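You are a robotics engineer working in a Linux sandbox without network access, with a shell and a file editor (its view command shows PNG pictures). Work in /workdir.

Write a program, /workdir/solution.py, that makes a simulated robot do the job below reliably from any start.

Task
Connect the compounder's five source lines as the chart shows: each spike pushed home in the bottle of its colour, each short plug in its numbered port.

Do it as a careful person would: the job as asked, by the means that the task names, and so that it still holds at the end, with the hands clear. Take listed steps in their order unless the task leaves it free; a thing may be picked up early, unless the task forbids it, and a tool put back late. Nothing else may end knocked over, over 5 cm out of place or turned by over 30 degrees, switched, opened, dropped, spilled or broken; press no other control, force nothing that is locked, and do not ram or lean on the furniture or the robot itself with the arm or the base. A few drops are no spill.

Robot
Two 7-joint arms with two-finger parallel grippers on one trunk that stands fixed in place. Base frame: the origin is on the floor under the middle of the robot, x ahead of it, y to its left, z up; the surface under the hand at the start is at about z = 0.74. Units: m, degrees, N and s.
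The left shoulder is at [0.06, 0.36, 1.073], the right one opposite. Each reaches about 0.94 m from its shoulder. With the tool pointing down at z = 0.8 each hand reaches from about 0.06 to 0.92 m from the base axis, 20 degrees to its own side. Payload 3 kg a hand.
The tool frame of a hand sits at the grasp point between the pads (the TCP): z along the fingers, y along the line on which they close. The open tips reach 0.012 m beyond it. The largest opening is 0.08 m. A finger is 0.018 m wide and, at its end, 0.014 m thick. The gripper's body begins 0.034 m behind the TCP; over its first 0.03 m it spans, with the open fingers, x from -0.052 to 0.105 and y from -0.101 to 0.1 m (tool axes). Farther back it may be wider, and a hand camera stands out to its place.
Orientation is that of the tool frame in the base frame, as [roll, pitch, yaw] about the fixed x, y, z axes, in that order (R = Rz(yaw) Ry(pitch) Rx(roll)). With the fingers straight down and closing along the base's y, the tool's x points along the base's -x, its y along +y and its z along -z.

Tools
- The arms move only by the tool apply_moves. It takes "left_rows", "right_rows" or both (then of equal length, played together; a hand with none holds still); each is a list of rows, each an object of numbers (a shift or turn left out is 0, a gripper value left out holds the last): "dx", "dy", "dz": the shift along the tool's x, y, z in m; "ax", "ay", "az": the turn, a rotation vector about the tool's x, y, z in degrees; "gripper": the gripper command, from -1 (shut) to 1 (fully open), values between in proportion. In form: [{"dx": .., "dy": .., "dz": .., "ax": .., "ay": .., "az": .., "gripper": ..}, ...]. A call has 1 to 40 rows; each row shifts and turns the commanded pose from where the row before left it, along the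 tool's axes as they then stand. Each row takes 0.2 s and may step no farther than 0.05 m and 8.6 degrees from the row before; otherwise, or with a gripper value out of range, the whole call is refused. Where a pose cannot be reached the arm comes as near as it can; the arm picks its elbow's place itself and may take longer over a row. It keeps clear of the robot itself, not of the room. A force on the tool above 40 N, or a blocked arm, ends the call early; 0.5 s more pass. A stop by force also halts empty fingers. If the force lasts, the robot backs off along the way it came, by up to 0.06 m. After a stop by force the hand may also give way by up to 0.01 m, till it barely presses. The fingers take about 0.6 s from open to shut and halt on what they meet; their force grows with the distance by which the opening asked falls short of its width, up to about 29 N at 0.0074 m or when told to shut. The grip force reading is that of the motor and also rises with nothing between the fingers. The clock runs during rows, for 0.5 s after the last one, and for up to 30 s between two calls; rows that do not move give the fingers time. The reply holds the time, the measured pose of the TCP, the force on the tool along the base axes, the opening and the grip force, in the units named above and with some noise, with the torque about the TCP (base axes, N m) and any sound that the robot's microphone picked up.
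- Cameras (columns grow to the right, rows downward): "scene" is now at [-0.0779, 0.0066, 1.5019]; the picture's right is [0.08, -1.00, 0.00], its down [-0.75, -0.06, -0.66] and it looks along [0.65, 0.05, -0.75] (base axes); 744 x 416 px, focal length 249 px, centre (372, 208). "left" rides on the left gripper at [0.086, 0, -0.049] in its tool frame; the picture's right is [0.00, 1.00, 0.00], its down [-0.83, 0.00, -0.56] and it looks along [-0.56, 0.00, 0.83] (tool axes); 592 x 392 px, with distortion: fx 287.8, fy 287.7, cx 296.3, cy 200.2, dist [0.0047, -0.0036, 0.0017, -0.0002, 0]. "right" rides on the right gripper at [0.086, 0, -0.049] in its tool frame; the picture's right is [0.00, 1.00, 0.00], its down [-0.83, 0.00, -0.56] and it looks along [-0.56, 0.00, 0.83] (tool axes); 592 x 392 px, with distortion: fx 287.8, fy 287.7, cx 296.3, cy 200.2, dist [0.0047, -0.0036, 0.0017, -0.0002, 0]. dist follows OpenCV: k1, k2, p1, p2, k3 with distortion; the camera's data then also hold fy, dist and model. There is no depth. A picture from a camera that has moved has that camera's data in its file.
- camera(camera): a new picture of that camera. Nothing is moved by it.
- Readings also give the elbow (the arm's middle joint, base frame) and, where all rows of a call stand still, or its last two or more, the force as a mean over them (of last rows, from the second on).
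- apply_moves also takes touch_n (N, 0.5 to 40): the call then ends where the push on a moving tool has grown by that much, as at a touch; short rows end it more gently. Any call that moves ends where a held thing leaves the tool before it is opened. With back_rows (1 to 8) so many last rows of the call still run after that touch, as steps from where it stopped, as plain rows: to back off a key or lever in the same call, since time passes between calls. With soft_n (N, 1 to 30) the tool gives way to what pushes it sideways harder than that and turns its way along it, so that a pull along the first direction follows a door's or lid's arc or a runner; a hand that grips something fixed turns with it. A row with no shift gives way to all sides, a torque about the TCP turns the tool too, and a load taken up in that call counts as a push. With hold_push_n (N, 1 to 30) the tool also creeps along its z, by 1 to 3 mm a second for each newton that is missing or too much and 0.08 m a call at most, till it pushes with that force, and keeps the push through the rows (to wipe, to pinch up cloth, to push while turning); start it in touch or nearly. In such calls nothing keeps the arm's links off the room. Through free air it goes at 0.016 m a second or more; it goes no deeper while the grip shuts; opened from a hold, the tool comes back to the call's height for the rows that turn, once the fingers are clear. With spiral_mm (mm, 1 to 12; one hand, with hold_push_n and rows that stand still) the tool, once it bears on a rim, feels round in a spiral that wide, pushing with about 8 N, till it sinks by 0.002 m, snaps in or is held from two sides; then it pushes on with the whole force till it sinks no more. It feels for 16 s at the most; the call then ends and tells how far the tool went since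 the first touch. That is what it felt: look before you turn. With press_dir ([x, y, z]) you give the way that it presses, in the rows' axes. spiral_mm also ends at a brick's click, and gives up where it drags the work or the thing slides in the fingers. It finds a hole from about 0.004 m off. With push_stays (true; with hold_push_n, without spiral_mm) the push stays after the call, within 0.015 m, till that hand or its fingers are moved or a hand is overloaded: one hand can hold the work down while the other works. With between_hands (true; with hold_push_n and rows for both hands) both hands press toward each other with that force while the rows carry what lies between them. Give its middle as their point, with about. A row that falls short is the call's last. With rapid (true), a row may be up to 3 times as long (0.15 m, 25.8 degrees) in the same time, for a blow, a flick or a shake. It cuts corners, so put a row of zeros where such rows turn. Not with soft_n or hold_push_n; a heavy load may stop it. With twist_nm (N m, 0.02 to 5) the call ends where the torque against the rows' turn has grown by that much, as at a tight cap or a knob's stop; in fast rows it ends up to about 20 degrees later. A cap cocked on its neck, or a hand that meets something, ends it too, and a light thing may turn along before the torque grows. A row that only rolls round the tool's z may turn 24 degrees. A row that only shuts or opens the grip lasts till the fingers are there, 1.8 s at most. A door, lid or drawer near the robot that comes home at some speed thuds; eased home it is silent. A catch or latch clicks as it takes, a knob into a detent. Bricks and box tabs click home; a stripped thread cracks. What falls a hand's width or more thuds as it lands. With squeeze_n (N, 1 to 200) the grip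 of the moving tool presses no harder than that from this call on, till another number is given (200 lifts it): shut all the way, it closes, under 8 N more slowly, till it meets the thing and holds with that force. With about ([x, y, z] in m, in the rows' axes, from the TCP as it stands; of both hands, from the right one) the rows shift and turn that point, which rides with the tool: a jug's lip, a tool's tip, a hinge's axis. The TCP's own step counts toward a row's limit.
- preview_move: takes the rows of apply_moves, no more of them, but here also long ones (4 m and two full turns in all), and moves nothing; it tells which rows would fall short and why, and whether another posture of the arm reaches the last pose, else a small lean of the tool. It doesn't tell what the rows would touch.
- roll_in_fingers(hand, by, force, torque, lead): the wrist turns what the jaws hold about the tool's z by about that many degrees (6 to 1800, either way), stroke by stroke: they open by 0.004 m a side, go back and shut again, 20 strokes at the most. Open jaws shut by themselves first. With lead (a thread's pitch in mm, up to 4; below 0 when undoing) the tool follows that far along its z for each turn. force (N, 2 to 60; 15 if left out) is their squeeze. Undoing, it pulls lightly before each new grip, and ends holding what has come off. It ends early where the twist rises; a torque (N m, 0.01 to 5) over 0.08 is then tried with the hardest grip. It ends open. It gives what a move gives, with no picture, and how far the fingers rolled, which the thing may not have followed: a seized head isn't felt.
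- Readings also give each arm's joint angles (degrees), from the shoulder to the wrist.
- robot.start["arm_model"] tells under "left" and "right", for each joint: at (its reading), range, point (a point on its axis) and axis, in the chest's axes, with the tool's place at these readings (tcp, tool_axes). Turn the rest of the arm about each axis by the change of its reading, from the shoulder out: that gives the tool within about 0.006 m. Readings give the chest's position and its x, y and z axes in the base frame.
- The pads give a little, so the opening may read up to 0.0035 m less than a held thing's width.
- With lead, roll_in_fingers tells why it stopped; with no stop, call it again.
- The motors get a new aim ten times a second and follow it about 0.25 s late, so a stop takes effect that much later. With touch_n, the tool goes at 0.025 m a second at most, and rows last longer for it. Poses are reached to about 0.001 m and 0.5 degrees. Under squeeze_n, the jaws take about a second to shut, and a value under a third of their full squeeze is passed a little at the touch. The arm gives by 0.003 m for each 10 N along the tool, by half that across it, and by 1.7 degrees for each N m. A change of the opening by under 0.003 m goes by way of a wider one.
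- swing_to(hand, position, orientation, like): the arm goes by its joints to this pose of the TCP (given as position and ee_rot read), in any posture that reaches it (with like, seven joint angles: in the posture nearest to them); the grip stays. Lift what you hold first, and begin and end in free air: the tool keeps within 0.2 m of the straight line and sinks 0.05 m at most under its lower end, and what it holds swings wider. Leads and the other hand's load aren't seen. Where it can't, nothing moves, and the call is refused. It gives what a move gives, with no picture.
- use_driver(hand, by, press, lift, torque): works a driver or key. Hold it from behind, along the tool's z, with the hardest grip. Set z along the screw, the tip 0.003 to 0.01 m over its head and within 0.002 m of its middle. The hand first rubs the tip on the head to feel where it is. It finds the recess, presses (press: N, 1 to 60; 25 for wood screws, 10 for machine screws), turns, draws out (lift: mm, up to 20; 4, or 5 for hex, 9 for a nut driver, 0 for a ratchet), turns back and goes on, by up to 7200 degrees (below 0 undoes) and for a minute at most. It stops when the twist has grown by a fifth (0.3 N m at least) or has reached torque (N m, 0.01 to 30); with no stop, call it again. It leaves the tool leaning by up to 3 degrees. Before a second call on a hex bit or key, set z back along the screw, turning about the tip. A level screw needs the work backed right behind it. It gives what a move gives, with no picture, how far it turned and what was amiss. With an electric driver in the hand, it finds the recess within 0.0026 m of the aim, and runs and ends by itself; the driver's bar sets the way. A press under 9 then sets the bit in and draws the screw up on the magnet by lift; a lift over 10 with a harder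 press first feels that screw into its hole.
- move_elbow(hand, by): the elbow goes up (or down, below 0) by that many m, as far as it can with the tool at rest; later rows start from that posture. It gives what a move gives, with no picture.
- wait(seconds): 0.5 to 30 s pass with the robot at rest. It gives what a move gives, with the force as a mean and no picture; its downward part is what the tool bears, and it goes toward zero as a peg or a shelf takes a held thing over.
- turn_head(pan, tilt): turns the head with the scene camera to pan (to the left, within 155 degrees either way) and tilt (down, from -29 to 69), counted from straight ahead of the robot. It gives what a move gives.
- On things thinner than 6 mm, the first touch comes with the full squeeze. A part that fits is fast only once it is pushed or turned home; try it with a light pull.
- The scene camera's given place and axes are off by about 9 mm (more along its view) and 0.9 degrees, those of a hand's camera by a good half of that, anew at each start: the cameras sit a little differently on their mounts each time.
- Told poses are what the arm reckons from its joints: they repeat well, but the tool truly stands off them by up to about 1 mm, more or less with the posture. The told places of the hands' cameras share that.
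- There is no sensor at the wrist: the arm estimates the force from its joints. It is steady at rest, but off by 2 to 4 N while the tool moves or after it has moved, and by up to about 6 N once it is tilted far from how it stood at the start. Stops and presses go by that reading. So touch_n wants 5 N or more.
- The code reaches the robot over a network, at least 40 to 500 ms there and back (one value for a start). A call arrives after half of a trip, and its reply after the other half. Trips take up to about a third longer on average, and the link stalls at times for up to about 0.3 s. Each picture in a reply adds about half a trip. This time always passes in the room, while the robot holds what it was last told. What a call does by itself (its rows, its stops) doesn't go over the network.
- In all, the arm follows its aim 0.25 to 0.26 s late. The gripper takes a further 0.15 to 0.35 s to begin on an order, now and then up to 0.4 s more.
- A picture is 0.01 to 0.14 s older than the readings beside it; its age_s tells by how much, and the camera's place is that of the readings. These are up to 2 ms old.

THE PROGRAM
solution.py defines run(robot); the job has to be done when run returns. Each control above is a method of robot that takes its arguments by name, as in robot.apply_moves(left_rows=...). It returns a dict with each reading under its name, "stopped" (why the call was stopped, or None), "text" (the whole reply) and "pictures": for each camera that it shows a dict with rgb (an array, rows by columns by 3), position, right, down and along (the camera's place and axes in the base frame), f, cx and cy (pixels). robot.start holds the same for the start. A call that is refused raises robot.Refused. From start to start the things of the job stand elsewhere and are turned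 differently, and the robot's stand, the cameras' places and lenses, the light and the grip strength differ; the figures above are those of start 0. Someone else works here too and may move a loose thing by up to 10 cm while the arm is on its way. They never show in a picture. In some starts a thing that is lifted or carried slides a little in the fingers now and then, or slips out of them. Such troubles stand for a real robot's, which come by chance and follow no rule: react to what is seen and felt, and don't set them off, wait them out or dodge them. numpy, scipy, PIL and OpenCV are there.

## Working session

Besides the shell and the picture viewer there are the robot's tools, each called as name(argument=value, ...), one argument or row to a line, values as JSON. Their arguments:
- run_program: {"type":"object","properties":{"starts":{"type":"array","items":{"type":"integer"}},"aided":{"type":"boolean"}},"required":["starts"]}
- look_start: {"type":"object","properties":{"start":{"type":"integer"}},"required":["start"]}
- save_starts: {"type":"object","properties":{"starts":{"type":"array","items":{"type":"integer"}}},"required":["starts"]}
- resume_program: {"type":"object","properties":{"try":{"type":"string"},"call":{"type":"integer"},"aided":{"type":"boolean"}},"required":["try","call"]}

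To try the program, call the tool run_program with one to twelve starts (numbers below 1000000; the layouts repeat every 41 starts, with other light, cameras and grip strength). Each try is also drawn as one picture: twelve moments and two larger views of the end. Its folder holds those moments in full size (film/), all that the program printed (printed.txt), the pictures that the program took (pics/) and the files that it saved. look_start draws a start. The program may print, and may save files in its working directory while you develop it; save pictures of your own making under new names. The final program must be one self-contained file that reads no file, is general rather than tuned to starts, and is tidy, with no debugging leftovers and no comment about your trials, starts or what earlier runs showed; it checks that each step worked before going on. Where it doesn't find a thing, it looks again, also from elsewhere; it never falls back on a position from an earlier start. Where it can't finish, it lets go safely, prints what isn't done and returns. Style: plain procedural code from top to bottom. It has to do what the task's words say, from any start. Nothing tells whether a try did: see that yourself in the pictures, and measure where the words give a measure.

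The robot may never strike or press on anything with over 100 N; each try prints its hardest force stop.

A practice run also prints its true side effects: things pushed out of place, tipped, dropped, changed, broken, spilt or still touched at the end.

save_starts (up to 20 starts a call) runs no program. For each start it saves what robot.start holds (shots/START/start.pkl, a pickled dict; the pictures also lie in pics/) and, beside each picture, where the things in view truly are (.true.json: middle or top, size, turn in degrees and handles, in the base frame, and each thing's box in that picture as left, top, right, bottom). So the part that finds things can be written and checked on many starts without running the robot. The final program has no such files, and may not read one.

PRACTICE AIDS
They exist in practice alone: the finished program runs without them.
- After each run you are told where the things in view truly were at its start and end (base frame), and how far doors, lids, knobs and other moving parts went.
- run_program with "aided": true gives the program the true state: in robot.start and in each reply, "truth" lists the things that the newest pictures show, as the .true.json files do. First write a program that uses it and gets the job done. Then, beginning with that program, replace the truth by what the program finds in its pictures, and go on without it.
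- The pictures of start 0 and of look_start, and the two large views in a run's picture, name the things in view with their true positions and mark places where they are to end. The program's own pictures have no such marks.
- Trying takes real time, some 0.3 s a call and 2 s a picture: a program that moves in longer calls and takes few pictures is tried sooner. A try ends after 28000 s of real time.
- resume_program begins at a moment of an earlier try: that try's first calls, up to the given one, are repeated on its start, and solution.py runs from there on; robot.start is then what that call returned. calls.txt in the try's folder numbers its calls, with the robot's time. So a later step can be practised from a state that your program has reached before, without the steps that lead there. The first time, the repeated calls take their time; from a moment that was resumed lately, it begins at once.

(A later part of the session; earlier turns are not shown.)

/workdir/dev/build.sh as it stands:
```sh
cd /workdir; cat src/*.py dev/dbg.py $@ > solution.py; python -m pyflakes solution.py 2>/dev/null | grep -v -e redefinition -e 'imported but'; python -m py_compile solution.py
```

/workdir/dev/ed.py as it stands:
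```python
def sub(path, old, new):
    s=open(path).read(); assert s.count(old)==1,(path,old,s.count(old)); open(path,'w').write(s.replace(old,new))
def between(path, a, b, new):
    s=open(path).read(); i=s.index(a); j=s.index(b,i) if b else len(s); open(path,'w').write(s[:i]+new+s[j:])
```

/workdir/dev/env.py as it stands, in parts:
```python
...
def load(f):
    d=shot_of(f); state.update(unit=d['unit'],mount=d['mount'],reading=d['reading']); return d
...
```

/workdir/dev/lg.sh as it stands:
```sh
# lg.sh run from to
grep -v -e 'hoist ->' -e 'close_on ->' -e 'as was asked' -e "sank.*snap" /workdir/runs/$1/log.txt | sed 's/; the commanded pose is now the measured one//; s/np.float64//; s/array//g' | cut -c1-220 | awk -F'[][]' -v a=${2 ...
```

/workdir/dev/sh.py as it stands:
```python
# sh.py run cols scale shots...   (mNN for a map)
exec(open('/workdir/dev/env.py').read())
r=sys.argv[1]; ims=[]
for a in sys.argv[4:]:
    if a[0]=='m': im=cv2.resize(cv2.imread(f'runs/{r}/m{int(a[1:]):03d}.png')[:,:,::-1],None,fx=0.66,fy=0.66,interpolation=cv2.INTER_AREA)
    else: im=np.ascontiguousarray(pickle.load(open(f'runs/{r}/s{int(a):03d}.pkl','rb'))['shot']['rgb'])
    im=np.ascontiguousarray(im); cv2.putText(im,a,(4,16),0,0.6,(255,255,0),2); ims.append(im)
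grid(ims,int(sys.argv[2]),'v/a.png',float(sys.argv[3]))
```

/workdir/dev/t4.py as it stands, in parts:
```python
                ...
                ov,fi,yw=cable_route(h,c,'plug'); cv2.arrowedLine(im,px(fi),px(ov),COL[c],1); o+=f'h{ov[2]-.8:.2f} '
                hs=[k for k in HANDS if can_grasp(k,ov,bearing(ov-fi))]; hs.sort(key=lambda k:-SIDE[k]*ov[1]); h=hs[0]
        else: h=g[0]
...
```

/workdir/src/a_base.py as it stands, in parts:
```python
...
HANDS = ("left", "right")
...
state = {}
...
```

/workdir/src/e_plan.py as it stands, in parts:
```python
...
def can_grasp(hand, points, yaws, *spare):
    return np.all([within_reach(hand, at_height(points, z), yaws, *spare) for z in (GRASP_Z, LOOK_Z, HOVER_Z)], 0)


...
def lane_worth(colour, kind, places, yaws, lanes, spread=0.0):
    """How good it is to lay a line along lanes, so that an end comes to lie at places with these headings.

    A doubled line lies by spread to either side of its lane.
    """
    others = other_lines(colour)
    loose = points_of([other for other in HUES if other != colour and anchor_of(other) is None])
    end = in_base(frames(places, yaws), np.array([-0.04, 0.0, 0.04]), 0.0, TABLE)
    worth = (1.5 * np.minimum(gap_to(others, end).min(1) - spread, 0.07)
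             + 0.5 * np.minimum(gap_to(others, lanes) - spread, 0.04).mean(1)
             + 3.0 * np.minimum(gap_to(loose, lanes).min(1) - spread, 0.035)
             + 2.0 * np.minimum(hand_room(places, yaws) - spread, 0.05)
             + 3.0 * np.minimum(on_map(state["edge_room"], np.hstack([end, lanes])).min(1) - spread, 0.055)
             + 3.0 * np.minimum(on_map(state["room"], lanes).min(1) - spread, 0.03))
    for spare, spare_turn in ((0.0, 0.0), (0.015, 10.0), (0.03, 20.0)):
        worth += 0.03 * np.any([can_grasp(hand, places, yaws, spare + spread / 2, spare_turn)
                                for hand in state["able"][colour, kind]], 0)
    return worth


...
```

View /workdir/v/a.png

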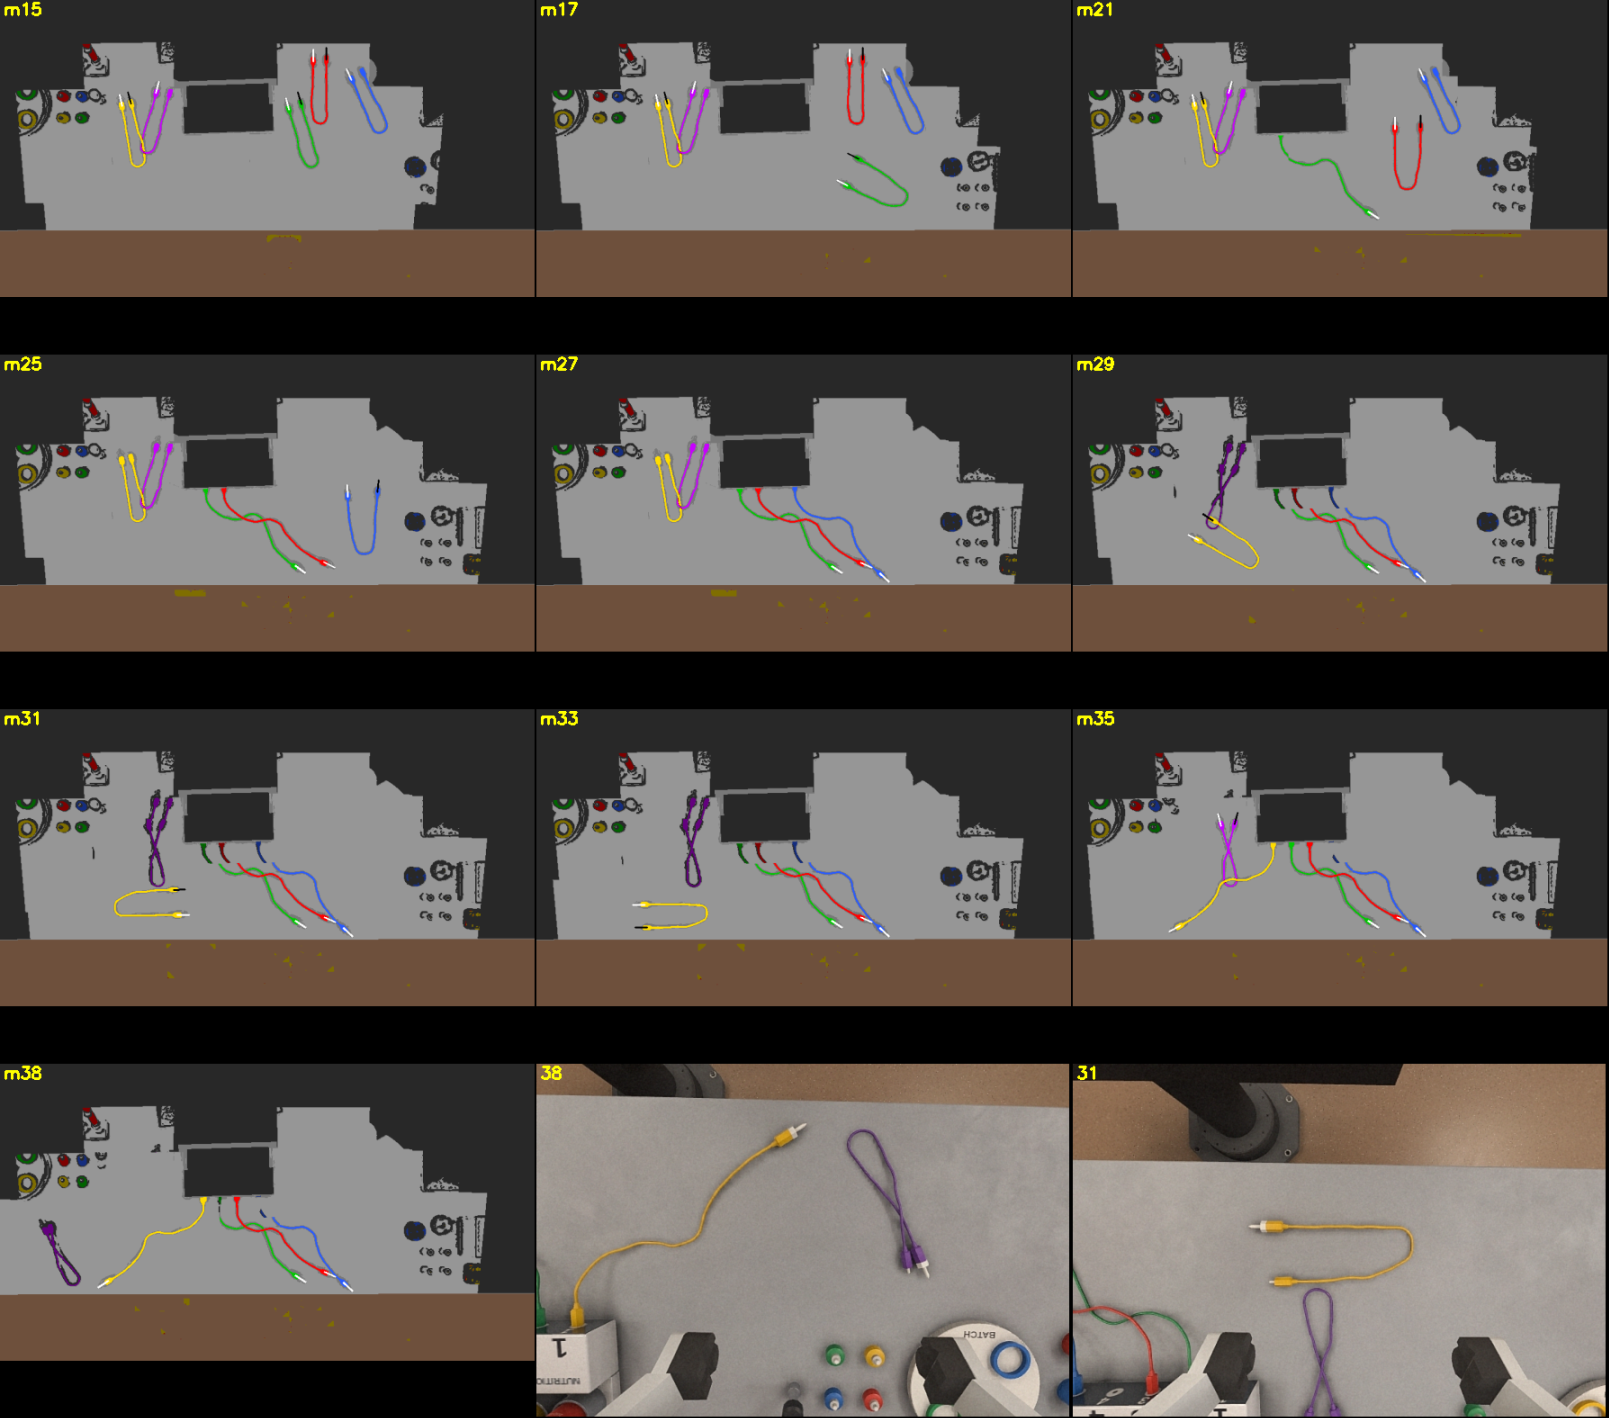

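```bash
cd /workdir && python - <<'E'
exec(open('/workdir/dev/ed.py').read())
sub('src/e_plan.py','''    for spare, spare_turn in ((0.0, 0.0), (0.015, 10.0), (0.03, 20.0)):
        worth += 0.03 * np.any([can_grasp(hand, places, yaws, spare + spread / 2, spare_turn)
                                for hand in state["able"][colour, kind]], 0)''','''    for gain, spare, spare_turn in ((0.1, 0.0, 0.0), (0.05, 0.015, 10.0), (0.03, 0.03, 20.0)):
        worth += gain * np.any([can_grasp(hand, places, yaws, spare + spread / 2, spare_turn)
                                for hand in state["able"][colour, kind]], 0)''')
sub('dev/t4.py','hs=[k for k in HANDS if','hs=[k for k in state["able"][c,"plug"] if')
E
python dev/t4.py
```

```text
0  | b3 r ok | r4 r ok | y5 l ok | g1 pinch w0.022 h0.29 r ok | p2 pinch w0.022 h0.26 r ok 1.3s
1  | r2 r ok | y3 l ok | p1 pinch w0.022 h0.27 l ok | b5 r ok | g4 pinch w0.035 h0.32 r ok 1.2s
2  | g1 pinch w0.022 h0.27 l ok | b3 pinch w0.023 h0.28 r ok | r4 pinch w0.022 h0.26 r ok | p2 pinch w0.024 h0.27 r ok | y5 pinch w0.022 h0.26 l ok 2.2s
4  | g1 pinch w0.022 h0.27 r ok | p2 pinch w0.022 h0.27 r ok | r3 pinch w0.022 h0.36 r ok | b5 r ok | y4 pinch w0.022 h0.27 l ok 2.1s
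5  | b2 r ok | y3 l ok | r5 r ok | p1 pinch w0.022 h0.27 l ok | g4 pinch w0.022 h0.27 r ok 1.5s
6  | r3 r ok | g1 pinch w0.022 h0.26 r ok | b4 pinch w0.022 h0.27 r ok | y5 pinch w0.022 h0.27 r ok | p2 pinch w0.022 h0.27 l ok 2.3s
9  | p1 pinch w0.025 h0.27 l ok | b2 pinch w0.022 h0.29 l ok | r3 pinch w0.022 h0.26 r ok | g4 pinch w0.022 h0.27 r ok | y5 pinch w0.022 h0.26 r ok 2.7s
10  | b1 r ok | r5 r ok | g2 pinch w0.022 h0.26 r ok | p3 pinch w0.022 h0.26 l ok | y4 pinch w0.022 h0.27 l ok 1.7s
16  | y2 l ok | b3 r ok | r1 pinch w0.022 h0.27 l ok | p4 pinch w0.022 h0.27 r ok | g5 pinch w0.033 h0.45 r ok 1.7s
17  | g3 pinch w0.022 h0.45 l ok | y4 pinch w0.022 h0.27 l ok | p1 pinch w0.026 h0.37 l ok | r2 r ok | b5 pinch w0.022 h0.27 r ok 1.9s
18  | y3 l ok | b5 r ok | r1 pinch w0.022 h0.30 l ok | g2 pinch w0.022 h0.27 r ok | p4 pinch w0.024 h0.27 r ok 1.8s
19  | g1 pinch w0.022 h0.27 r ok | y2 pinch w0.025 h0.30 r ok | p4 pinch w0.022 h0.26 l ok | r3 r ok | b5 r ok 1.6s
```

View /workdir/v/a.png

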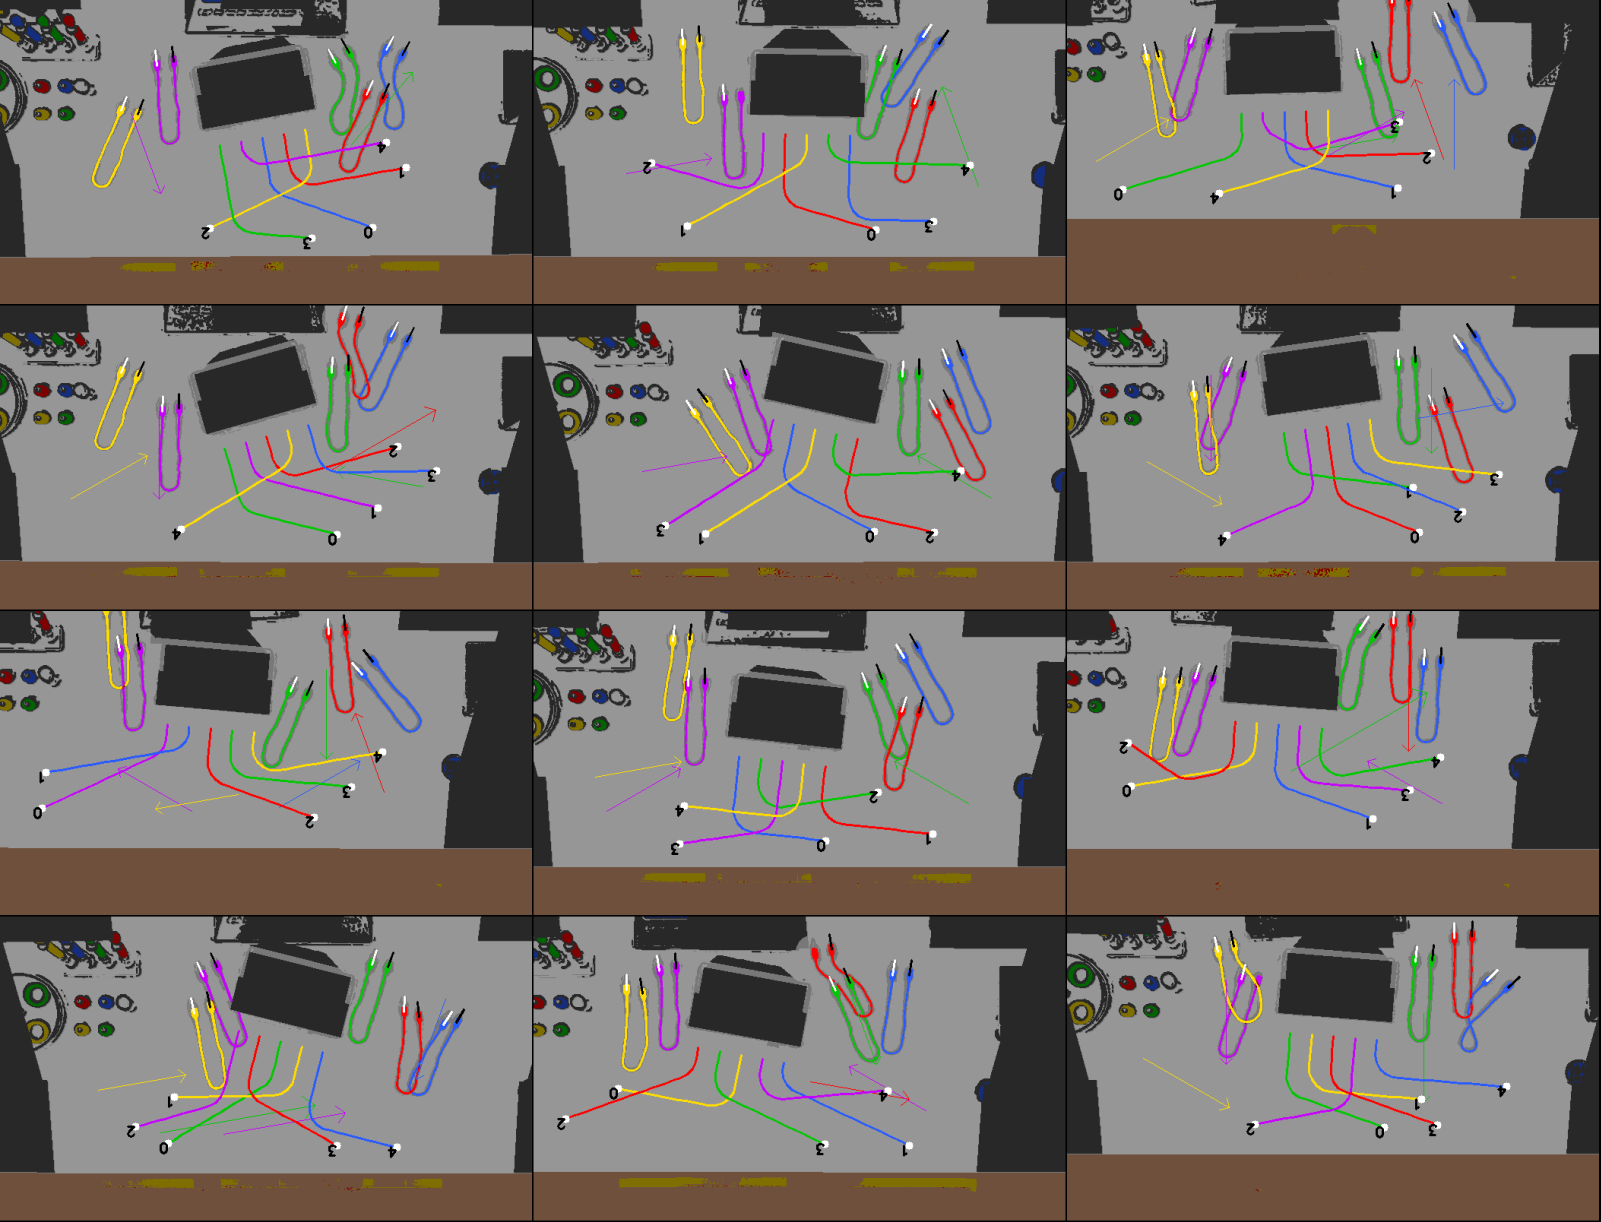

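```bash
cd /workdir && sh dev/build.sh
```

```text
(no output)
```

run_program(
  starts=[1,2,5,19],
  aided=true,
)

```text
start 1: the program ran to its end; ended at 1682 s after 708 calls; force stops 0; side effects: none; picture: runs/020_start1/film.png
truly, at the start (base frame, m): red source line middle [0.511, -0.294, 0.743]; red line spike middle [0.642, -0.31, 0.747], turned -107.0 degrees; red line plug middle [0.627, -0.351, 0.746], turned -107.0 degrees; yellow source line middle [0.668, 0.277, 0.743]; yellow line spike middle [0.796, 0.305, 0.747], turned -88.0 degrees; yellow line plug middle [0.795, 0.261, 0.746], turned -88.0 degrees; blue source line middle [0.697, -0.281, 0.743]; blue line spike middle [0.814, -0.335, 0.747], turned -125.0 degrees; blue line plug middle [0.79, -0.371, 0.746], turned -125.0 degrees; green source line middle [0.624, -0.199, 0.744]; green line spike middle [0.755, -0.22, 0.747], turned -109.0 degrees; green line plug middle [0.735, -0.26, 0.747], turned -108.0 degrees; purple source line middle [0.523, 0.17, 0.743]; purple line spike middle [0.652, 0.196, 0.747], turned -89.0 degrees; purple line plug middle [0.65, 0.152, 0.746], turned -89.0 degrees; potassium bottle middle [0.722, 0.088, 0.814], turned -92.0 degrees
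truly, at the end (base frame, m): red source line middle [0.455, -0.146, 0.747]; red line spike middle [0.248, -0.181, 0.747], turned 111.0 degrees; red line plug middle [0.64, -0.067, 0.771], turned -71.0 degrees; yellow source line middle [0.453, 0.012, 0.746]; yellow line spike middle [0.363, -0.141, 0.747], turned -15.0 degrees; yellow line plug middle [0.604, 0.04, 0.772], turned 111.0 degrees; blue source line middle [0.533, -0.206, 0.748]; blue line spike middle [0.419, -0.318, 0.747], turned 132.0 degrees; blue line plug middle [0.676, -0.176, 0.771], turned -72.0 degrees; green source line middle [0.342, -0.057, 0.751]; green line spike middle [0.322, -0.174, 0.749], turned -64.0 degrees; green line plug middle [0.487, -0.038, 0.746], turned 59.0 degrees; purple source line middle [0.503, -0.015, 0.751]; purple line spike middle [0.341, 0.138, 0.748], turned -138.0 degrees; purple line plug middle [0.658, -0.121, 0.771], turned 108.0 degrees; pump rotor middle [0.455, -0.742, 0.759], turned -70.0 degrees
Setback: the green line cannot be taken where it lies.
Setback: the green plug did not go in.
Setback: the right hand fell short of its goal.
Setback: the green plug did not go in.
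Setback: the green plug did not go in.
Setback: the green line cannot be taken where it lies.
Setback: the fingers did not close on the green cable.
Setback: the green plug did not go in.
Setback: the green plug did not go in.
Setback: the green plug did not go in.
Setback: the fingers did not close on the green cable.
Setback: the green plug did not go in.
Setback: the green plug did not go in.
Not done: the green plug is not seated.
Not done: the yellow spike is not seated.
Not done: the green spike is not seated.
Not done: the red spike is not seated.
Not done: the purple spike is not seated.
Not done: the blue spike is not seated.

start 2: the program ran to its end; ended at 886 s after 378 calls; force stops 0; side effects: none; picture: runs/020_start2/film.png
truly, at the start (base frame, m): red source line middle [0.776, -0.177, 0.743]; red line spike middle [0.906, -0.156, 0.747], turned -91.0 degrees; red line plug middle [0.903, -0.2, 0.746], turned -91.0 degrees; yellow source line middle [0.63, 0.45, 0.744]; yellow line spike middle [0.756, 0.493, 0.747], turned -79.0 degrees; yellow line plug middle [0.755, 0.46, 0.746], turned -76.0 degrees; blue source line middle [0.736, -0.353, 0.743]; blue line spike middle [0.844, -0.279, 0.747], turned -65.0 degrees; blue line plug middle [0.86, -0.32, 0.746], turned -65.0 degrees; green source line middle [0.626, -0.128, 0.743]; green line spike middle [0.745, -0.071, 0.747], turned -74.0 degrees; green line plug middle [0.754, -0.114, 0.746], turned -74.0 degrees; purple source line middle [0.671, 0.385, 0.744]; purple line spike middle [0.799, 0.372, 0.747], turned -105.0 degrees; purple line plug middle [0.789, 0.329, 0.746], turned -105.0 degrees; potassium bottle middle [0.776, 0.247, 0.814], turned -88.0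 degrees
truly, at the end (base frame, m): red source line middle [0.692, 0.192, 0.853]; red line spike middle [0.776, 0.247, 0.872], turned 98.0 degrees; yellow source line middle [0.72, 0.266, 0.83]; yellow line spike middle [0.778, 0.19, 0.872], turned 93.0 degrees; blue source line middle [0.666, 0.072, 0.863]; blue line spike middle [0.779, 0.133, 0.872], turned 91.0 degrees; green source line middle [0.717, 0.177, 0.852]; green line spike middle [0.782, 0.076, 0.872], turned 94.0 degrees; purple source line middle [0.705, 0.105, 0.852]; purple line spike middle [0.783, 0.019, 0.872], turned 94.0 degrees; pump drive middle [0.515, -0.74, 0.811], turned -90.0 degrees; rotor guard middle [0.388, -0.745, 0.745], turned -93.0 degrees; pump roller middle [0.465, -0.6, 0.75], turned 90.0 degrees; pump roller middle [0.403, -0.6, 0.75], turned 90.0 degrees; pump rotor middle [0.555, -0.592, 0.759], turned -70.0 degrees; pump roller middle [0.465, -0.538, 0.75], turned 90.0 degrees

start 5: the program ran to its end; ended at 710 s after 312 calls; force stops 0; side effects: none; picture: runs/020_start5/film.png
truly, at the start (base frame, m): red source line middle [0.524, -0.431, 0.743]; red line spike middle [0.629, -0.353, 0.747], turned -63.0 degrees; red line plug middle [0.647, -0.394, 0.746], turned -63.0 degrees; yellow source line middle [0.535, 0.192, 0.743]; yellow line spike middle [0.629, 0.284, 0.747], turned -56.0 degrees; yellow line plug middle [0.652, 0.246, 0.746], turned -56.0 degrees; blue source line middle [0.649, -0.454, 0.743]; blue line spike middle [0.761, -0.385, 0.747], turned -68.0 degrees; blue line plug middle [0.775, -0.427, 0.746], turned -68.0 degrees; green source line middle [0.598, -0.288, 0.743]; green line spike middle [0.727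, -0.268, 0.747], turned -91.0 degrees; green line plug middle [0.724, -0.312, 0.746], turned -91.0 degrees; purple source line middle [0.596, 0.121, 0.743]; purple line spike middle [0.71, 0.185, 0.747], turned -70.0 degrees; purple line plug middle [0.723, 0.143, 0.746], turned -70.0 degrees; potassium bottle middle [0.768, 0.031, 0.814], turned -103.0 degrees
truly, at the end (base frame, m): red source line middle [0.679, -0.008, 0.843]; red line spike middle [0.769, 0.032, 0.872], turned 84.0 degrees; red line plug middle [0.614, -0.051, 0.771], turned -103.0 degrees; yellow source line middle [0.662, -0.021, 0.844]; yellow line spike middle [0.756, -0.024, 0.872], turned 76.0 degrees; yellow line plug middle [0.639, 0.06, 0.771], turned -103.0 degrees; blue source line middle [0.645, -0.071, 0.831]; blue line spike middle [0.743, -0.08, 0.872], turned 19.0 degrees; blue line plug middle [0.589, -0.162, 0.772], turned -103.0 degrees; green source line middle [0.648, -0.076, 0.837]; green line spike middle [0.731, -0.136, 0.872], turned -129.0 degrees; green line plug middle [0.626, 0.005, 0.772], turned -103.0 degrees; purple source line middle [0.639, -0.195, 0.833]; purple line spike middle [0.718, -0.191, 0.872], turned 71.0 degrees; purple line plug middle [0.602, -0.107, 0.772], turned -102.0 degrees; pump rotor middle [0.455, -0.792, 0.759], turned -70.0 degrees

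start 19: the program ran to its end; ended at 738 s after 352 calls; force stops 0; side effects: none; picture: runs/020_start19/film.png
truly, at the start (base frame, m): red source line middle [0.725, -0.343, 0.744]; red line spike middle [0.855, -0.321, 0.747], turned -89.0 degrees; red line plug middle [0.851, -0.368, 0.746], turned -92.0 degrees; yellow source line middle [0.704, 0.241, 0.748]; yellow line spike middle [0.82, 0.303, 0.747], turned -78.0 degrees; yellow line plug middle [0.826, 0.26, 0.746], turned -78.0 degrees; blue source line middle [0.627, -0.375, 0.745]; blue line spike middle [0.739, -0.416, 0.749], turned -136.0 degrees; blue line plug middle [0.716, -0.465, 0.748], turned 44.0 degrees; green source line middle [0.664, -0.231, 0.743]; green line spike middle [0.795, -0.219, 0.747], turned -95.0 degrees; green line plug middle [0.789, -0.262, 0.746], turned -95.0 degrees; purple source line middle [0.619, 0.253, 0.743]; purple line spike middle [0.75, 0.236, 0.747], turned -107.0 degrees; purple line plug middle [0.734, 0.194, 0.746], turned -107.0 degrees; potassium bottle middle [0.767, 0.097, 0.814], turned -95.0 degrees
truly, at the end (base frame, m): red source line middle [0.697, 0.006, 0.844]; red line spike middle [0.766, 0.097, 0.872], turned -95.0 degrees; yellow source line middle [0.688, 0.132, 0.859]; yellow line spike middle [0.762, 0.04, 0.872], turned -94.0 degrees; yellow line plug middle [0.635, 0.108, 0.772], turned 85.0 degrees; blue source line middle [0.68, -0.111, 0.84]; blue line spike middle [0.757, -0.017, 0.872], turned 119.0 degrees; blue line plug middle [0.615, -0.119, 0.772], turned 85.0 degrees; green source line middle [0.669, -0.016, 0.837]; green line spike middle [0.753, -0.073, 0.872], turned 91.0 degrees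; purple source line middle [0.677, -0.073, 0.853]; purple line spike middle [0.748, -0.131, 0.872], turned -96.0 degrees; pump roller middle [0.415, -0.75, 0.75], turned 90.0 degrees; pump roller middle [0.415, -0.688, 0.75], turned 90.0 degrees; pump rotor middle [0.505, -0.742, 0.759], turned -70.0 degrees; pump drive middle [0.465, -0.89, 0.811], turned -90.0 degrees
```

```bash
cd /workdir; sed -i "s/grep -v -e 'hoist ->'/grep -v -e leave_bottle -e 'hoist ->'/" dev/lg.sh; sh dev/lg.sh 020_start1 0 900 | cut -c1-200; for s in 2 5 19; do echo == $s; grep -E "landed|pushed|shift_line|elbow|FAIL|!" runs/020_start$s/log.txt | cut -c1-130; done
```

```text
(1) (2) (3) (4) (5) (6) (7) (8) [39]    elbow left [ -9.  -3. -36. 117.  -2.  66. -14.] 1
(9) (10) (11) (12) (13) (14) (15) [64] work_on yellow plug
(16) [77] shift_line yellow plug
[83]    elbow left [-28.   6.  38. 131.  -4.  45. -62.] 2
(17) [88]    grasp left [0.576 0.275] 285 0.022 
[98]    closed 0.0027 0.7535
[98]    cable_route -> (([0.35  , 0.3   , 1.0627]), ([0.5727, 0.3   , 0.77  ]), (270.0))
(18) [117] work_on yellow plug
(19) [132]    grasp right [0.3708 0.2531] -178 0.023 err 0.1 -0.9 0 z 0.747 tilt 91
[139]    closed 0.0135 0.7552
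[139]    route [ 0.3008 -0.1243  1.22  ] 434.0 spike at [ 0.2951 -0.1434]
[164]    pushed yellow plug [ 0.0001 -0.0008 -0.001 ] ['heard: snap'] 5
(20) (21) [173]    landed [-0.023  0.022] 2 graspable
[173] work_on red plug
(22) [180]    grasp right [ 0.6195 -0.3476] -16 0.023 err -1.2 1.0 0 z 0.746 tilt 90
[186]    closed 0.0135 0.7542
[186]    route [ 0.3334 -0.2874  1.22  ] 434.0 spike at [ 0.3278 -0.3065]
[217]    pushed red plug [-0.0003 -0.0012 -0.0043] ['heard: snap'] 11
(23) (24) [226]    landed [-0.037 -0.104] -27 graspable
[226] work_on green plug
[226] shift_line green plug
(25) [230]   FAIL in shift_line Setback the green line cannot be taken where it lies [ 0.5353 -0.1825  0.8644] [  5.2  14.1  14.6 136.   -7.2  30.6  10.2] 0.0549
[230]   SETBACK in g ('green', 'plug')
[230] tidy_up green
[234] survey_table
(26) (27) (28) (29) [253] work_on purple plug
[253] shift_line purple plug
(30) [260]    grasp left [0.4315 0.1763] 255 0.022 
[270]    closed 0.003 0.7535
[270]    cable_route -> (([0.39  , 0.22  , 1.0672]), ([0.6172, 0.22  , 0.77  ]), (270.0))
(31) [289] work_on purple plug
(32) [298]    grasp left [0.4083 0.1933] 178 0.023 err 0.7 -1.4 -0 z 0.747 tilt 92
[305]    closed 0.0135 0.754
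[305]    route [0.3129 0.2217 1.22  ] 299.0 spike at [0.3034 0.2393]
[333]    pushed purple plug [-0.0017 -0.0019 -0.0027] ['heard: snap'] 8
(33) [338]    landed [-0.012 -0.   ] 2 graspable
[338] work_on blue plug
[345]    elbow left [-12.  -4. -32. 118.  -2.  65. -14.] 1
(34) [352] shift_line blue plug
(35) [362]    grasp right [ 0.6469 -0.2775] 120 0.023 
[373]    closed 0.0027 0.7536
[373]    cable_route -> (([ 0.6494, -0.3766,  1.1163]), ([ 0.3898, -0.4711,  0.77  ]), (110.0))
(36) (37) [396] work_on blue plug
[400]    elbow right [-64.   3.  46. 134.  -2.  44.  -2.] 2
(38) [405]    grasp right [ 0.5447 -0.513 ] -12 0.023 err -0.8 1.3 0 z 0.746 tilt 90
[412]    closed 0.0135 0.7546
[412]    route [ 0.3166 -0.3341  1.22  ] 449.0 spike at [ 0.3161 -0.3541]
[437]    pushed blue plug [-0.001  -0.0012 -0.001 ] ['heard: snap'] 5
(39) (40) [446]    landed [-0.035  0.08 ] -20 graspable
[446] work_on green plug
[446] shift_line green plug
[452]    elbow right [-39.  39.  59. 102. -38.  62. -86.] 2
(41) [457]    grasp right [ 0.6995 -0.2431] 120 0.034 
[467]    closed 0.0024 0.7537
[467]    cable_route -> (([ 0.6694, -0.3766,  1.1261]), ([ 0.4005, -0.4744,  0.77  ]), (110.0))
(42) (43) [495] work_on green plug
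(44) [501]    grasp right [ 0.3964 -0.512 ] -84 0.023 err 0.1 -1.0 16 z 0.749 tilt 97
[508]    closed 0.0135 0.7542
[508]    route [ 0.3534 -0.2749  1.22  ] 434.0 spike at [ 0.3478 -0.294 ]
[547]   FAIL in work_on Setback the green plug did not go in [0.5622 0.0378 0.773 ] [ 39.4  41.7  -1.1 104.5   1.9  34.   38.5] 0.0135
[547]   SETBACK in g ('green', 'plug')
[547] tidy_up green
[559] survey_table
(45) (46) [571]    elbow right [ -1.  -4. -43. 118.  -3.  65. -13.] 1
(47) (48) [581] work_on green plug
[581] shift_line green plug
[592]    elbow right [  7. -11.  34. 147.   9.  42. -57.] 2
(49) [596]    grasp right [ 0.3917 -0.0718] 90 0.022 
[606]    closed 0.0027 0.7534
[606]    cable_route -> (([0.5077, 0.2336, 1.0786]), ([0.3249, 0.3869, 0.77  ]), (410.0))
[624]   FAIL in shift_line Setback the right hand fell short of its goal [0.3529 0.3463 1.0049] [61.4 64.  15.1 26.9 -6.5 97.1 43.5] 0.0801
[624]   SETBACK in g ('green', 'plug')
[624] tidy_up green
[625] survey_table
(50) (51) [641]    elbow right [ -7.  -4. -37. 118.  -3.  65. -13.] 1
(52) (53) [652] work_on green plug
(54) [657]    grasp left [0.5147 0.3349] -10 0.023 err 0.3 1.7 -0 z 0.748 tilt 96
[664]    closed 0.0138 0.7536
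[664]    route [0.3159 0.3357 1.22  ] 299.0 spike at [0.3063 0.3533]
[701]   FAIL in work_on Setback the green plug did not go in [0.5611 0.0414 0.776 ] [ 21.4  36.3  10.5 115.5 -12.1  29.6  38.8] 0.0135
[701]   SETBACK in g ('green', 'plug')
[701] tidy_up green
[712] survey_table
(55) (56) (57) (58) [732] work_on green plug
[732] shift_line green plug
(59) [741]    grasp left [0.4154 0.2754] 330 0.022 
[752]    closed 0.0027 0.7532
[752]    cable_route -> (([0.41  , 0.26  , 1.1216]), ([0.6916, 0.26  , 0.77  ]), (270.0))
(60) (61) [775] work_on green plug
(62) [783]    grasp left [0.4839 0.181 ] -150 0.023 err -0.6 -1.4 0 z 0.746 tilt 90
[790]    closed 0.0135 0.7546
[790]    route [0.3159 0.3357 1.22  ] 299.0 spike at [0.3063 0.3533]
[827]   FAIL in work_on Setback the green plug did not go in [0.5614 0.04   0.7791] [ 36.9  35.5  -4.1 115.5   5.4  29.6  26.9] 0.0132
[827]   SETBACK in g ('green', 'plug')
[827] tidy_up green
[838] survey_table
(63) (64) [849]    elbow left [  3.  -4. -47. 117.  -3.  66. -13.] 1
(65) (66) [858] work_on green plug
[868]    elbow left [-10.   5.  38. 132.  -4.  45.  30.] 2
(67) [874] shift_line green plug
[881]    elbow left [ -4.  -4. -40. 118.  -3.  65. -13.] 1
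[889]    elbow right [ 33.  35.  39.  94. -25.  60. 110.] 2
(68) [894]    grasp right [0.341  0.2553] 330 0.022 
== 2
[39]    elbow left [ 10.  -5. -54. 118.  -4.  66. -12.] 1
[67] shift_line green plug
[116]    elbow right [ -5.  -4. -40. 118.  -3.  65. -13.] 1
[161]    pushed green plug [-0.0019  0.002  -0.0004] ['heard: snap'] 6
[170]    landed [-0.011 -0.008] -2 graspable
[170] shift_line red plug
[221]    elbow right [-38.  19.  45. 117. -17.  50.   2.] 2
[258]    pushed red plug [ 0.0002  0.0008 -0.0008] ['heard: snap'] 5
[267]    landed [ 0.016 -0.009] -2 graspable
[267] shift_line blue plug
[341]    pushed blue plug [-0.0005  0.0006 -0.0001] ['heard: snap'] 6
[350]    landed [-0.    -0.003] 4 graspable
[350] shift_line yellow plug
[355]    elbow right [  0.  -5. -44. 118.  -4.  66. -12.] 1
[435]    pushed yellow plug [ 0.0015  0.0019 -0.0004] ['heard: snap'] 5
[441]    landed [-0.049 -0.011] -16 graspable
[441] shift_line purple plug
[491] shift_line purple plug
[577]    pushed purple plug [ 0.0021  0.002  -0.001 ] ['heard: snap'] 7
[587]    landed [-0.009 -0.009] -17 graspable
[623]    pushed purple spike [ 0.0014 -0.0014  0.001 ] ['heard: snap'] 5
[672]    pushed yellow spike [ 0.0016 -0.0012 -0.0002] ['heard: snap'] 7
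[718]    pushed green spike [ 0.0007 -0.0017 -0.0001] ['heard: snap'] 6
[730] shift_line blue spike
[735]    elbow left [ -6.  -4. -38. 118.  -3.  65. -13.] 1
[809]    pushed blue spike [-0.0004 -0.0003  0.0005] ['heard: snap'] 6
[832]    elbow left [ 28.  26.  34. 105. -18.  54. -37.] 2
[867]    pushed red spike [-0.0022 -0.0014  0.001 ] ['heard: snap'] 6
[883]    elbow left [ -2.  -4. -42. 118.  -3.  65. -13.] 1
== 5
[37]    elbow left [ -1.  -4. -43. 118.  -3.  66. -13.] 1
[108]    pushed yellow plug [ 0.0005  0.0014 -0.0006] ['heard: snap'] 5
[116]    landed [-0.037 -0.024] -3 graspable
[158]    pushed red plug [ 0.0002  0.0005 -0.0004] ['heard: snap'] 5
[166]    landed [-0.001 -0.044] -12 graspable
[203]    pushed blue plug [ 0.0005  0.0003 -0.0002] ['heard: snap'] 5
[211]    elbow right [-114.   -8.   67.  118.    8.   66.  -21.] 1
[221]    landed [0.015 0.006] -48 graspable
[221] shift_line green plug
[226]    elbow right [ -25.   -8.   34.  145.    6.   42. -101.] 2
[298]    pushed green plug [ 0.0001  0.0006 -0.0007] ['heard: snap'] 5
[307]    elbow right [-96.  -5.  50. 118.   4.  65. -18.] 1
[326]    landed ?
[326] shift_line purple plug
[370]    elbow left [-20.  -5.  35. 141.   4.  43.  53.] 2
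[408]    pushed purple plug [ 0.0002  0.0014 -0.0004] ['heard: snap'] 7
[415]    landed [-0.025 -0.033] -1 graspable
[421]    elbow left [ -9.  -4. -35. 118.  -2.  65. -14.] 1
[429]    elbow right [ 12.  21.  52. 118. -21.  51. -31.] 2
[463]    pushed purple spike [-0.0003 -0.0001  0.0004] ['heard: snap'] 6
[481]    elbow right [ -5.  -4. -38. 117.  -3.  66. -13.] 1
[489]    elbow left [ 30.  -0.  36. 137.   0.  44. -63.] 2
[521]    pushed green spike [-0.0022 -0.0011  0.0027] ['heard: snap'] 5
[537]    elbow left [ 48.  52.  32.  62. -26.  73. -42.] 2
[569]    pushed blue spike [-0.0017 -0.0013  0.0018] ['heard: snap'] 5
[584]    elbow left [ 36.  32.  42. 100. -25.  58. -42.] 2
[632]    !  ['heard: snap'] [0.7633 0.0294 0.8816] [-2.6, 3.3, 26.0]
[634]    pushed red spike [-0.0036  0.0009  0.0034] ['heard: snap'] 23
[651]    elbow left [-13.  -3. -31. 117.  -1.  66. -14.] 1
[659]    elbow right [ 38.  44.  39.  80. -28.  66. -40.] 2
[694]    pushed yellow spike [-0.001  -0.      0.0009] ['heard: snap'] 6
[708]    elbow right [-11.  -3. -33. 118.  -2.  66. -13.] 1
== 19
[4]    elbow left [-12.  -3. -33. 117.  -2.  66. -14.] 1
[59] shift_line yellow plug
[149]    pushed yellow plug [-0.001   0.0001 -0.0004] ['heard: snap'] 5
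[156]    landed [-0.035  0.005] 15 graspable
[156] shift_line green plug
[227]    pushed green plug [-0.001  -0.0001 -0.0001] ['heard: snap'] 5
[234]    landed [0.008 0.01 ] 3 graspable
[234] shift_line purple plug
[310]    pushed purple plug [-0.0025 -0.0012 -0.0006] ['heard: snap'] 5
[318]    elbow left [-112.   -8.   65.  118.    8.   66.  -21.] 1
[328]    landed [-0.009  0.001] 0 graspable
[328] shift_line red plug
[369] shift_line red plug
[449]    pushed red plug [-0.0016  0.0001 -0.0006] ['heard: snap'] 5
[456]    landed [0.001 0.013] 7 graspable
[490]    pushed blue plug [ 0.0009 -0.0002 -0.0005] ['heard: snap'] 5
[498]    landed [-0.057  0.015] -16 graspable
[531]    pushed blue spike [0.0001 0.0003 0.003 ] ['heard: snap'] 5
[572]    pushed red spike [ 0.0015 -0.0004  0.0005] ['heard: snap'] 6
[586]    elbow right [ 35.  32.  35.  97. -21.  58. -39.] 2
[618]    pushed purple spike [0.0009 0.0002 0.0013] ['heard: snap'] 5
[634]    elbow right [ -0.  -4. -44. 117.  -3.  66. -13.] 1
[642]    elbow left [ 31.  39.  41.  89. -28.  62. -28.] 2
[673]    ! row 3 (left hand): it sank and bears again, or is held from two sides [] [ 0.7461 -0.0724  0.8885] [-4.7, -4.3, 5.2]
[675]    !  ['heard: snap'] [ 0.748  -0.074   0.8858] [-7.7, -1.8, 25.7]
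[677]    pushed green spike [0.001  0.0018 0.0035] ['heard: snap'] 8
[691]    elbow left [ 27.  10.  30. 126.  -7.  46. -34.] 2
[721]    pushed yellow spike [0.001  0.0008 0.0005] ['heard: snap'] 5
[735]    elbow left [ -5.  -4. -39. 118.  -3.  65. -13.] 1
```

```bash
cd /workdir && cat > dev/mv.py <<'E'
import pickle,glob,sys,numpy as np
for r in sys.argv[1:]:
    last=None
    for f in sorted(glob.glob(f'/workdir/runs/{r}/s*.pkl')):
        d=pickle.load(open(f,'rb'))
        for t in d['truth'] or []:
            if t['name']=='nutrition compounder':
                v=(*t['centre'],t['yaw'])
                if v!=last: print(r,f[-8:],round(d['reading']['t']),v)
                last=v
E
python dev/mv.py 020_start1 020_start2 020_start5 020_start19 019_start1 019_start10 019_start18 019_start2; cat runs/020_start1/calls.txt | sed -n '195,215p'
```

```text
020_start1 s002.pkl 13 (0.675, -0.024, 0.771, -92.0)
020_start1 s030.pkl 260 (0.675, -0.024, 0.771, -91.0)
020_start1 s049.pkl 596 (0.724, -0.04, 0.771, -72.0)
020_start2 s002.pkl 13 (0.735, 0.132, 0.771, -88.0)
020_start5 s002.pkl 14 (0.7, -0.07, 0.771, -103.0)
020_start19 s002.pkl 15 (0.713, -0.013, 0.771, -95.0)
019_start1 s002.pkl 12 (0.675, -0.024, 0.771, -92.0)
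019_start1 s019.pkl 134 (0.675, -0.024, 0.771, -91.0)
019_start10 s002.pkl 13 (0.632, 0.031, 0.771, -96.0)
019_start18 s002.pkl 11 (0.661, 0.128, 0.771, -100.0)
019_start2 s002.pkl 13 (0.735, 0.132, 0.771, -88.0)
195 442.5 s apply_moves
196 442.8 s camera
197 446.0 s apply_moves
198 446.3 s camera
199 451.6 s apply_moves
200 453.4 s swing_to
201 455.3 s swing_to
202 457.0 s apply_moves
203 457.2 s camera
204 459.5 s apply_moves
205 460.8 s apply_moves
206 462.8 s apply_moves
207 464.9 s apply_moves
208 465.9 s apply_moves
209 467.3 s apply_moves
210 471.4 s apply_moves
211 474.8 s apply_moves
212 478.2 s apply_moves
213 484.4 s apply_moves
214 485.8 s apply_moves
215 487.6 s apply_moves
```

```bash
cd /workdir && python - <<'E'
import pickle,glob
for i in range(39,50):
    d=pickle.load(open(f'runs/020_start1/s{i:03d}.pkl','rb'))
    print(i,round(d['reading']['t']),[(t['name'][:12],t['centre'],t.get('yaw')) for t in d['truth'] if 'compounder' in t['name'] or 'potass' in t['name'] or t['name'] in('yellow line plug','red line plug','blue line plug')])
E
python dev/sh.py 020_start1 3 0.9 39 41 42 43 44 45 46 47 48
```

```text
39 442 [('red line plu', [0.587, -0.022, 0.772], -91.0), ('yellow line ', [0.59, 0.092, 0.771], 89.0), ('blue line pl', [0.584, -0.136, 0.772], -91.0)]
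40 446 [('red line plu', [0.587, -0.022, 0.772], -91.0), ('yellow line ', [0.59, 0.092, 0.771], 89.0), ('blue line pl', [0.584, -0.136, 0.772], -91.0)]
41 457 [('red line plu', [0.587, -0.022, 0.772], -91.0), ('yellow line ', [0.59, 0.092, 0.771], 89.0)]
42 492 [('red line plu', [0.64, -0.068, 0.772], -71.0), ('yellow line ', [0.604, 0.041, 0.771], 109.0), ('blue line pl', [0.676, -0.176, 0.772], -72.0)]
43 495 [('red line plu', [0.64, -0.068, 0.772], -71.0), ('yellow line ', [0.604, 0.041, 0.771], 109.0), ('blue line pl', [0.676, -0.176, 0.772], -72.0)]
44 501 [('red line plu', [0.64, -0.068, 0.772], -71.0), ('yellow line ', [0.604, 0.041, 0.771], 109.0)]
45 562 [('red line plu', [0.64, -0.068, 0.772], -71.0), ('yellow line ', [0.604, 0.041, 0.772], 109.0), ('blue line pl', [0.676, -0.176, 0.771], -72.0)]
46 565 [('red line plu', [0.64, -0.068, 0.772], -71.0), ('yellow line ', [0.604, 0.041, 0.772], 109.0)]
47 577 [('red line plu', [0.64, -0.068, 0.772], -71.0), ('yellow line ', [0.604, 0.041, 0.772], 109.0)]
48 581 [('red line plu', [0.64, -0.068, 0.772], -71.0), ('yellow line ', [0.604, 0.041, 0.772], 109.0)]
49 596 [('red line plu', [0.64, -0.068, 0.772], -71.0), ('yellow line ', [0.604, 0.041, 0.772], 109.0), ('nutrition co', [0.724, -0.04, 0.771], -72.0)]
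```

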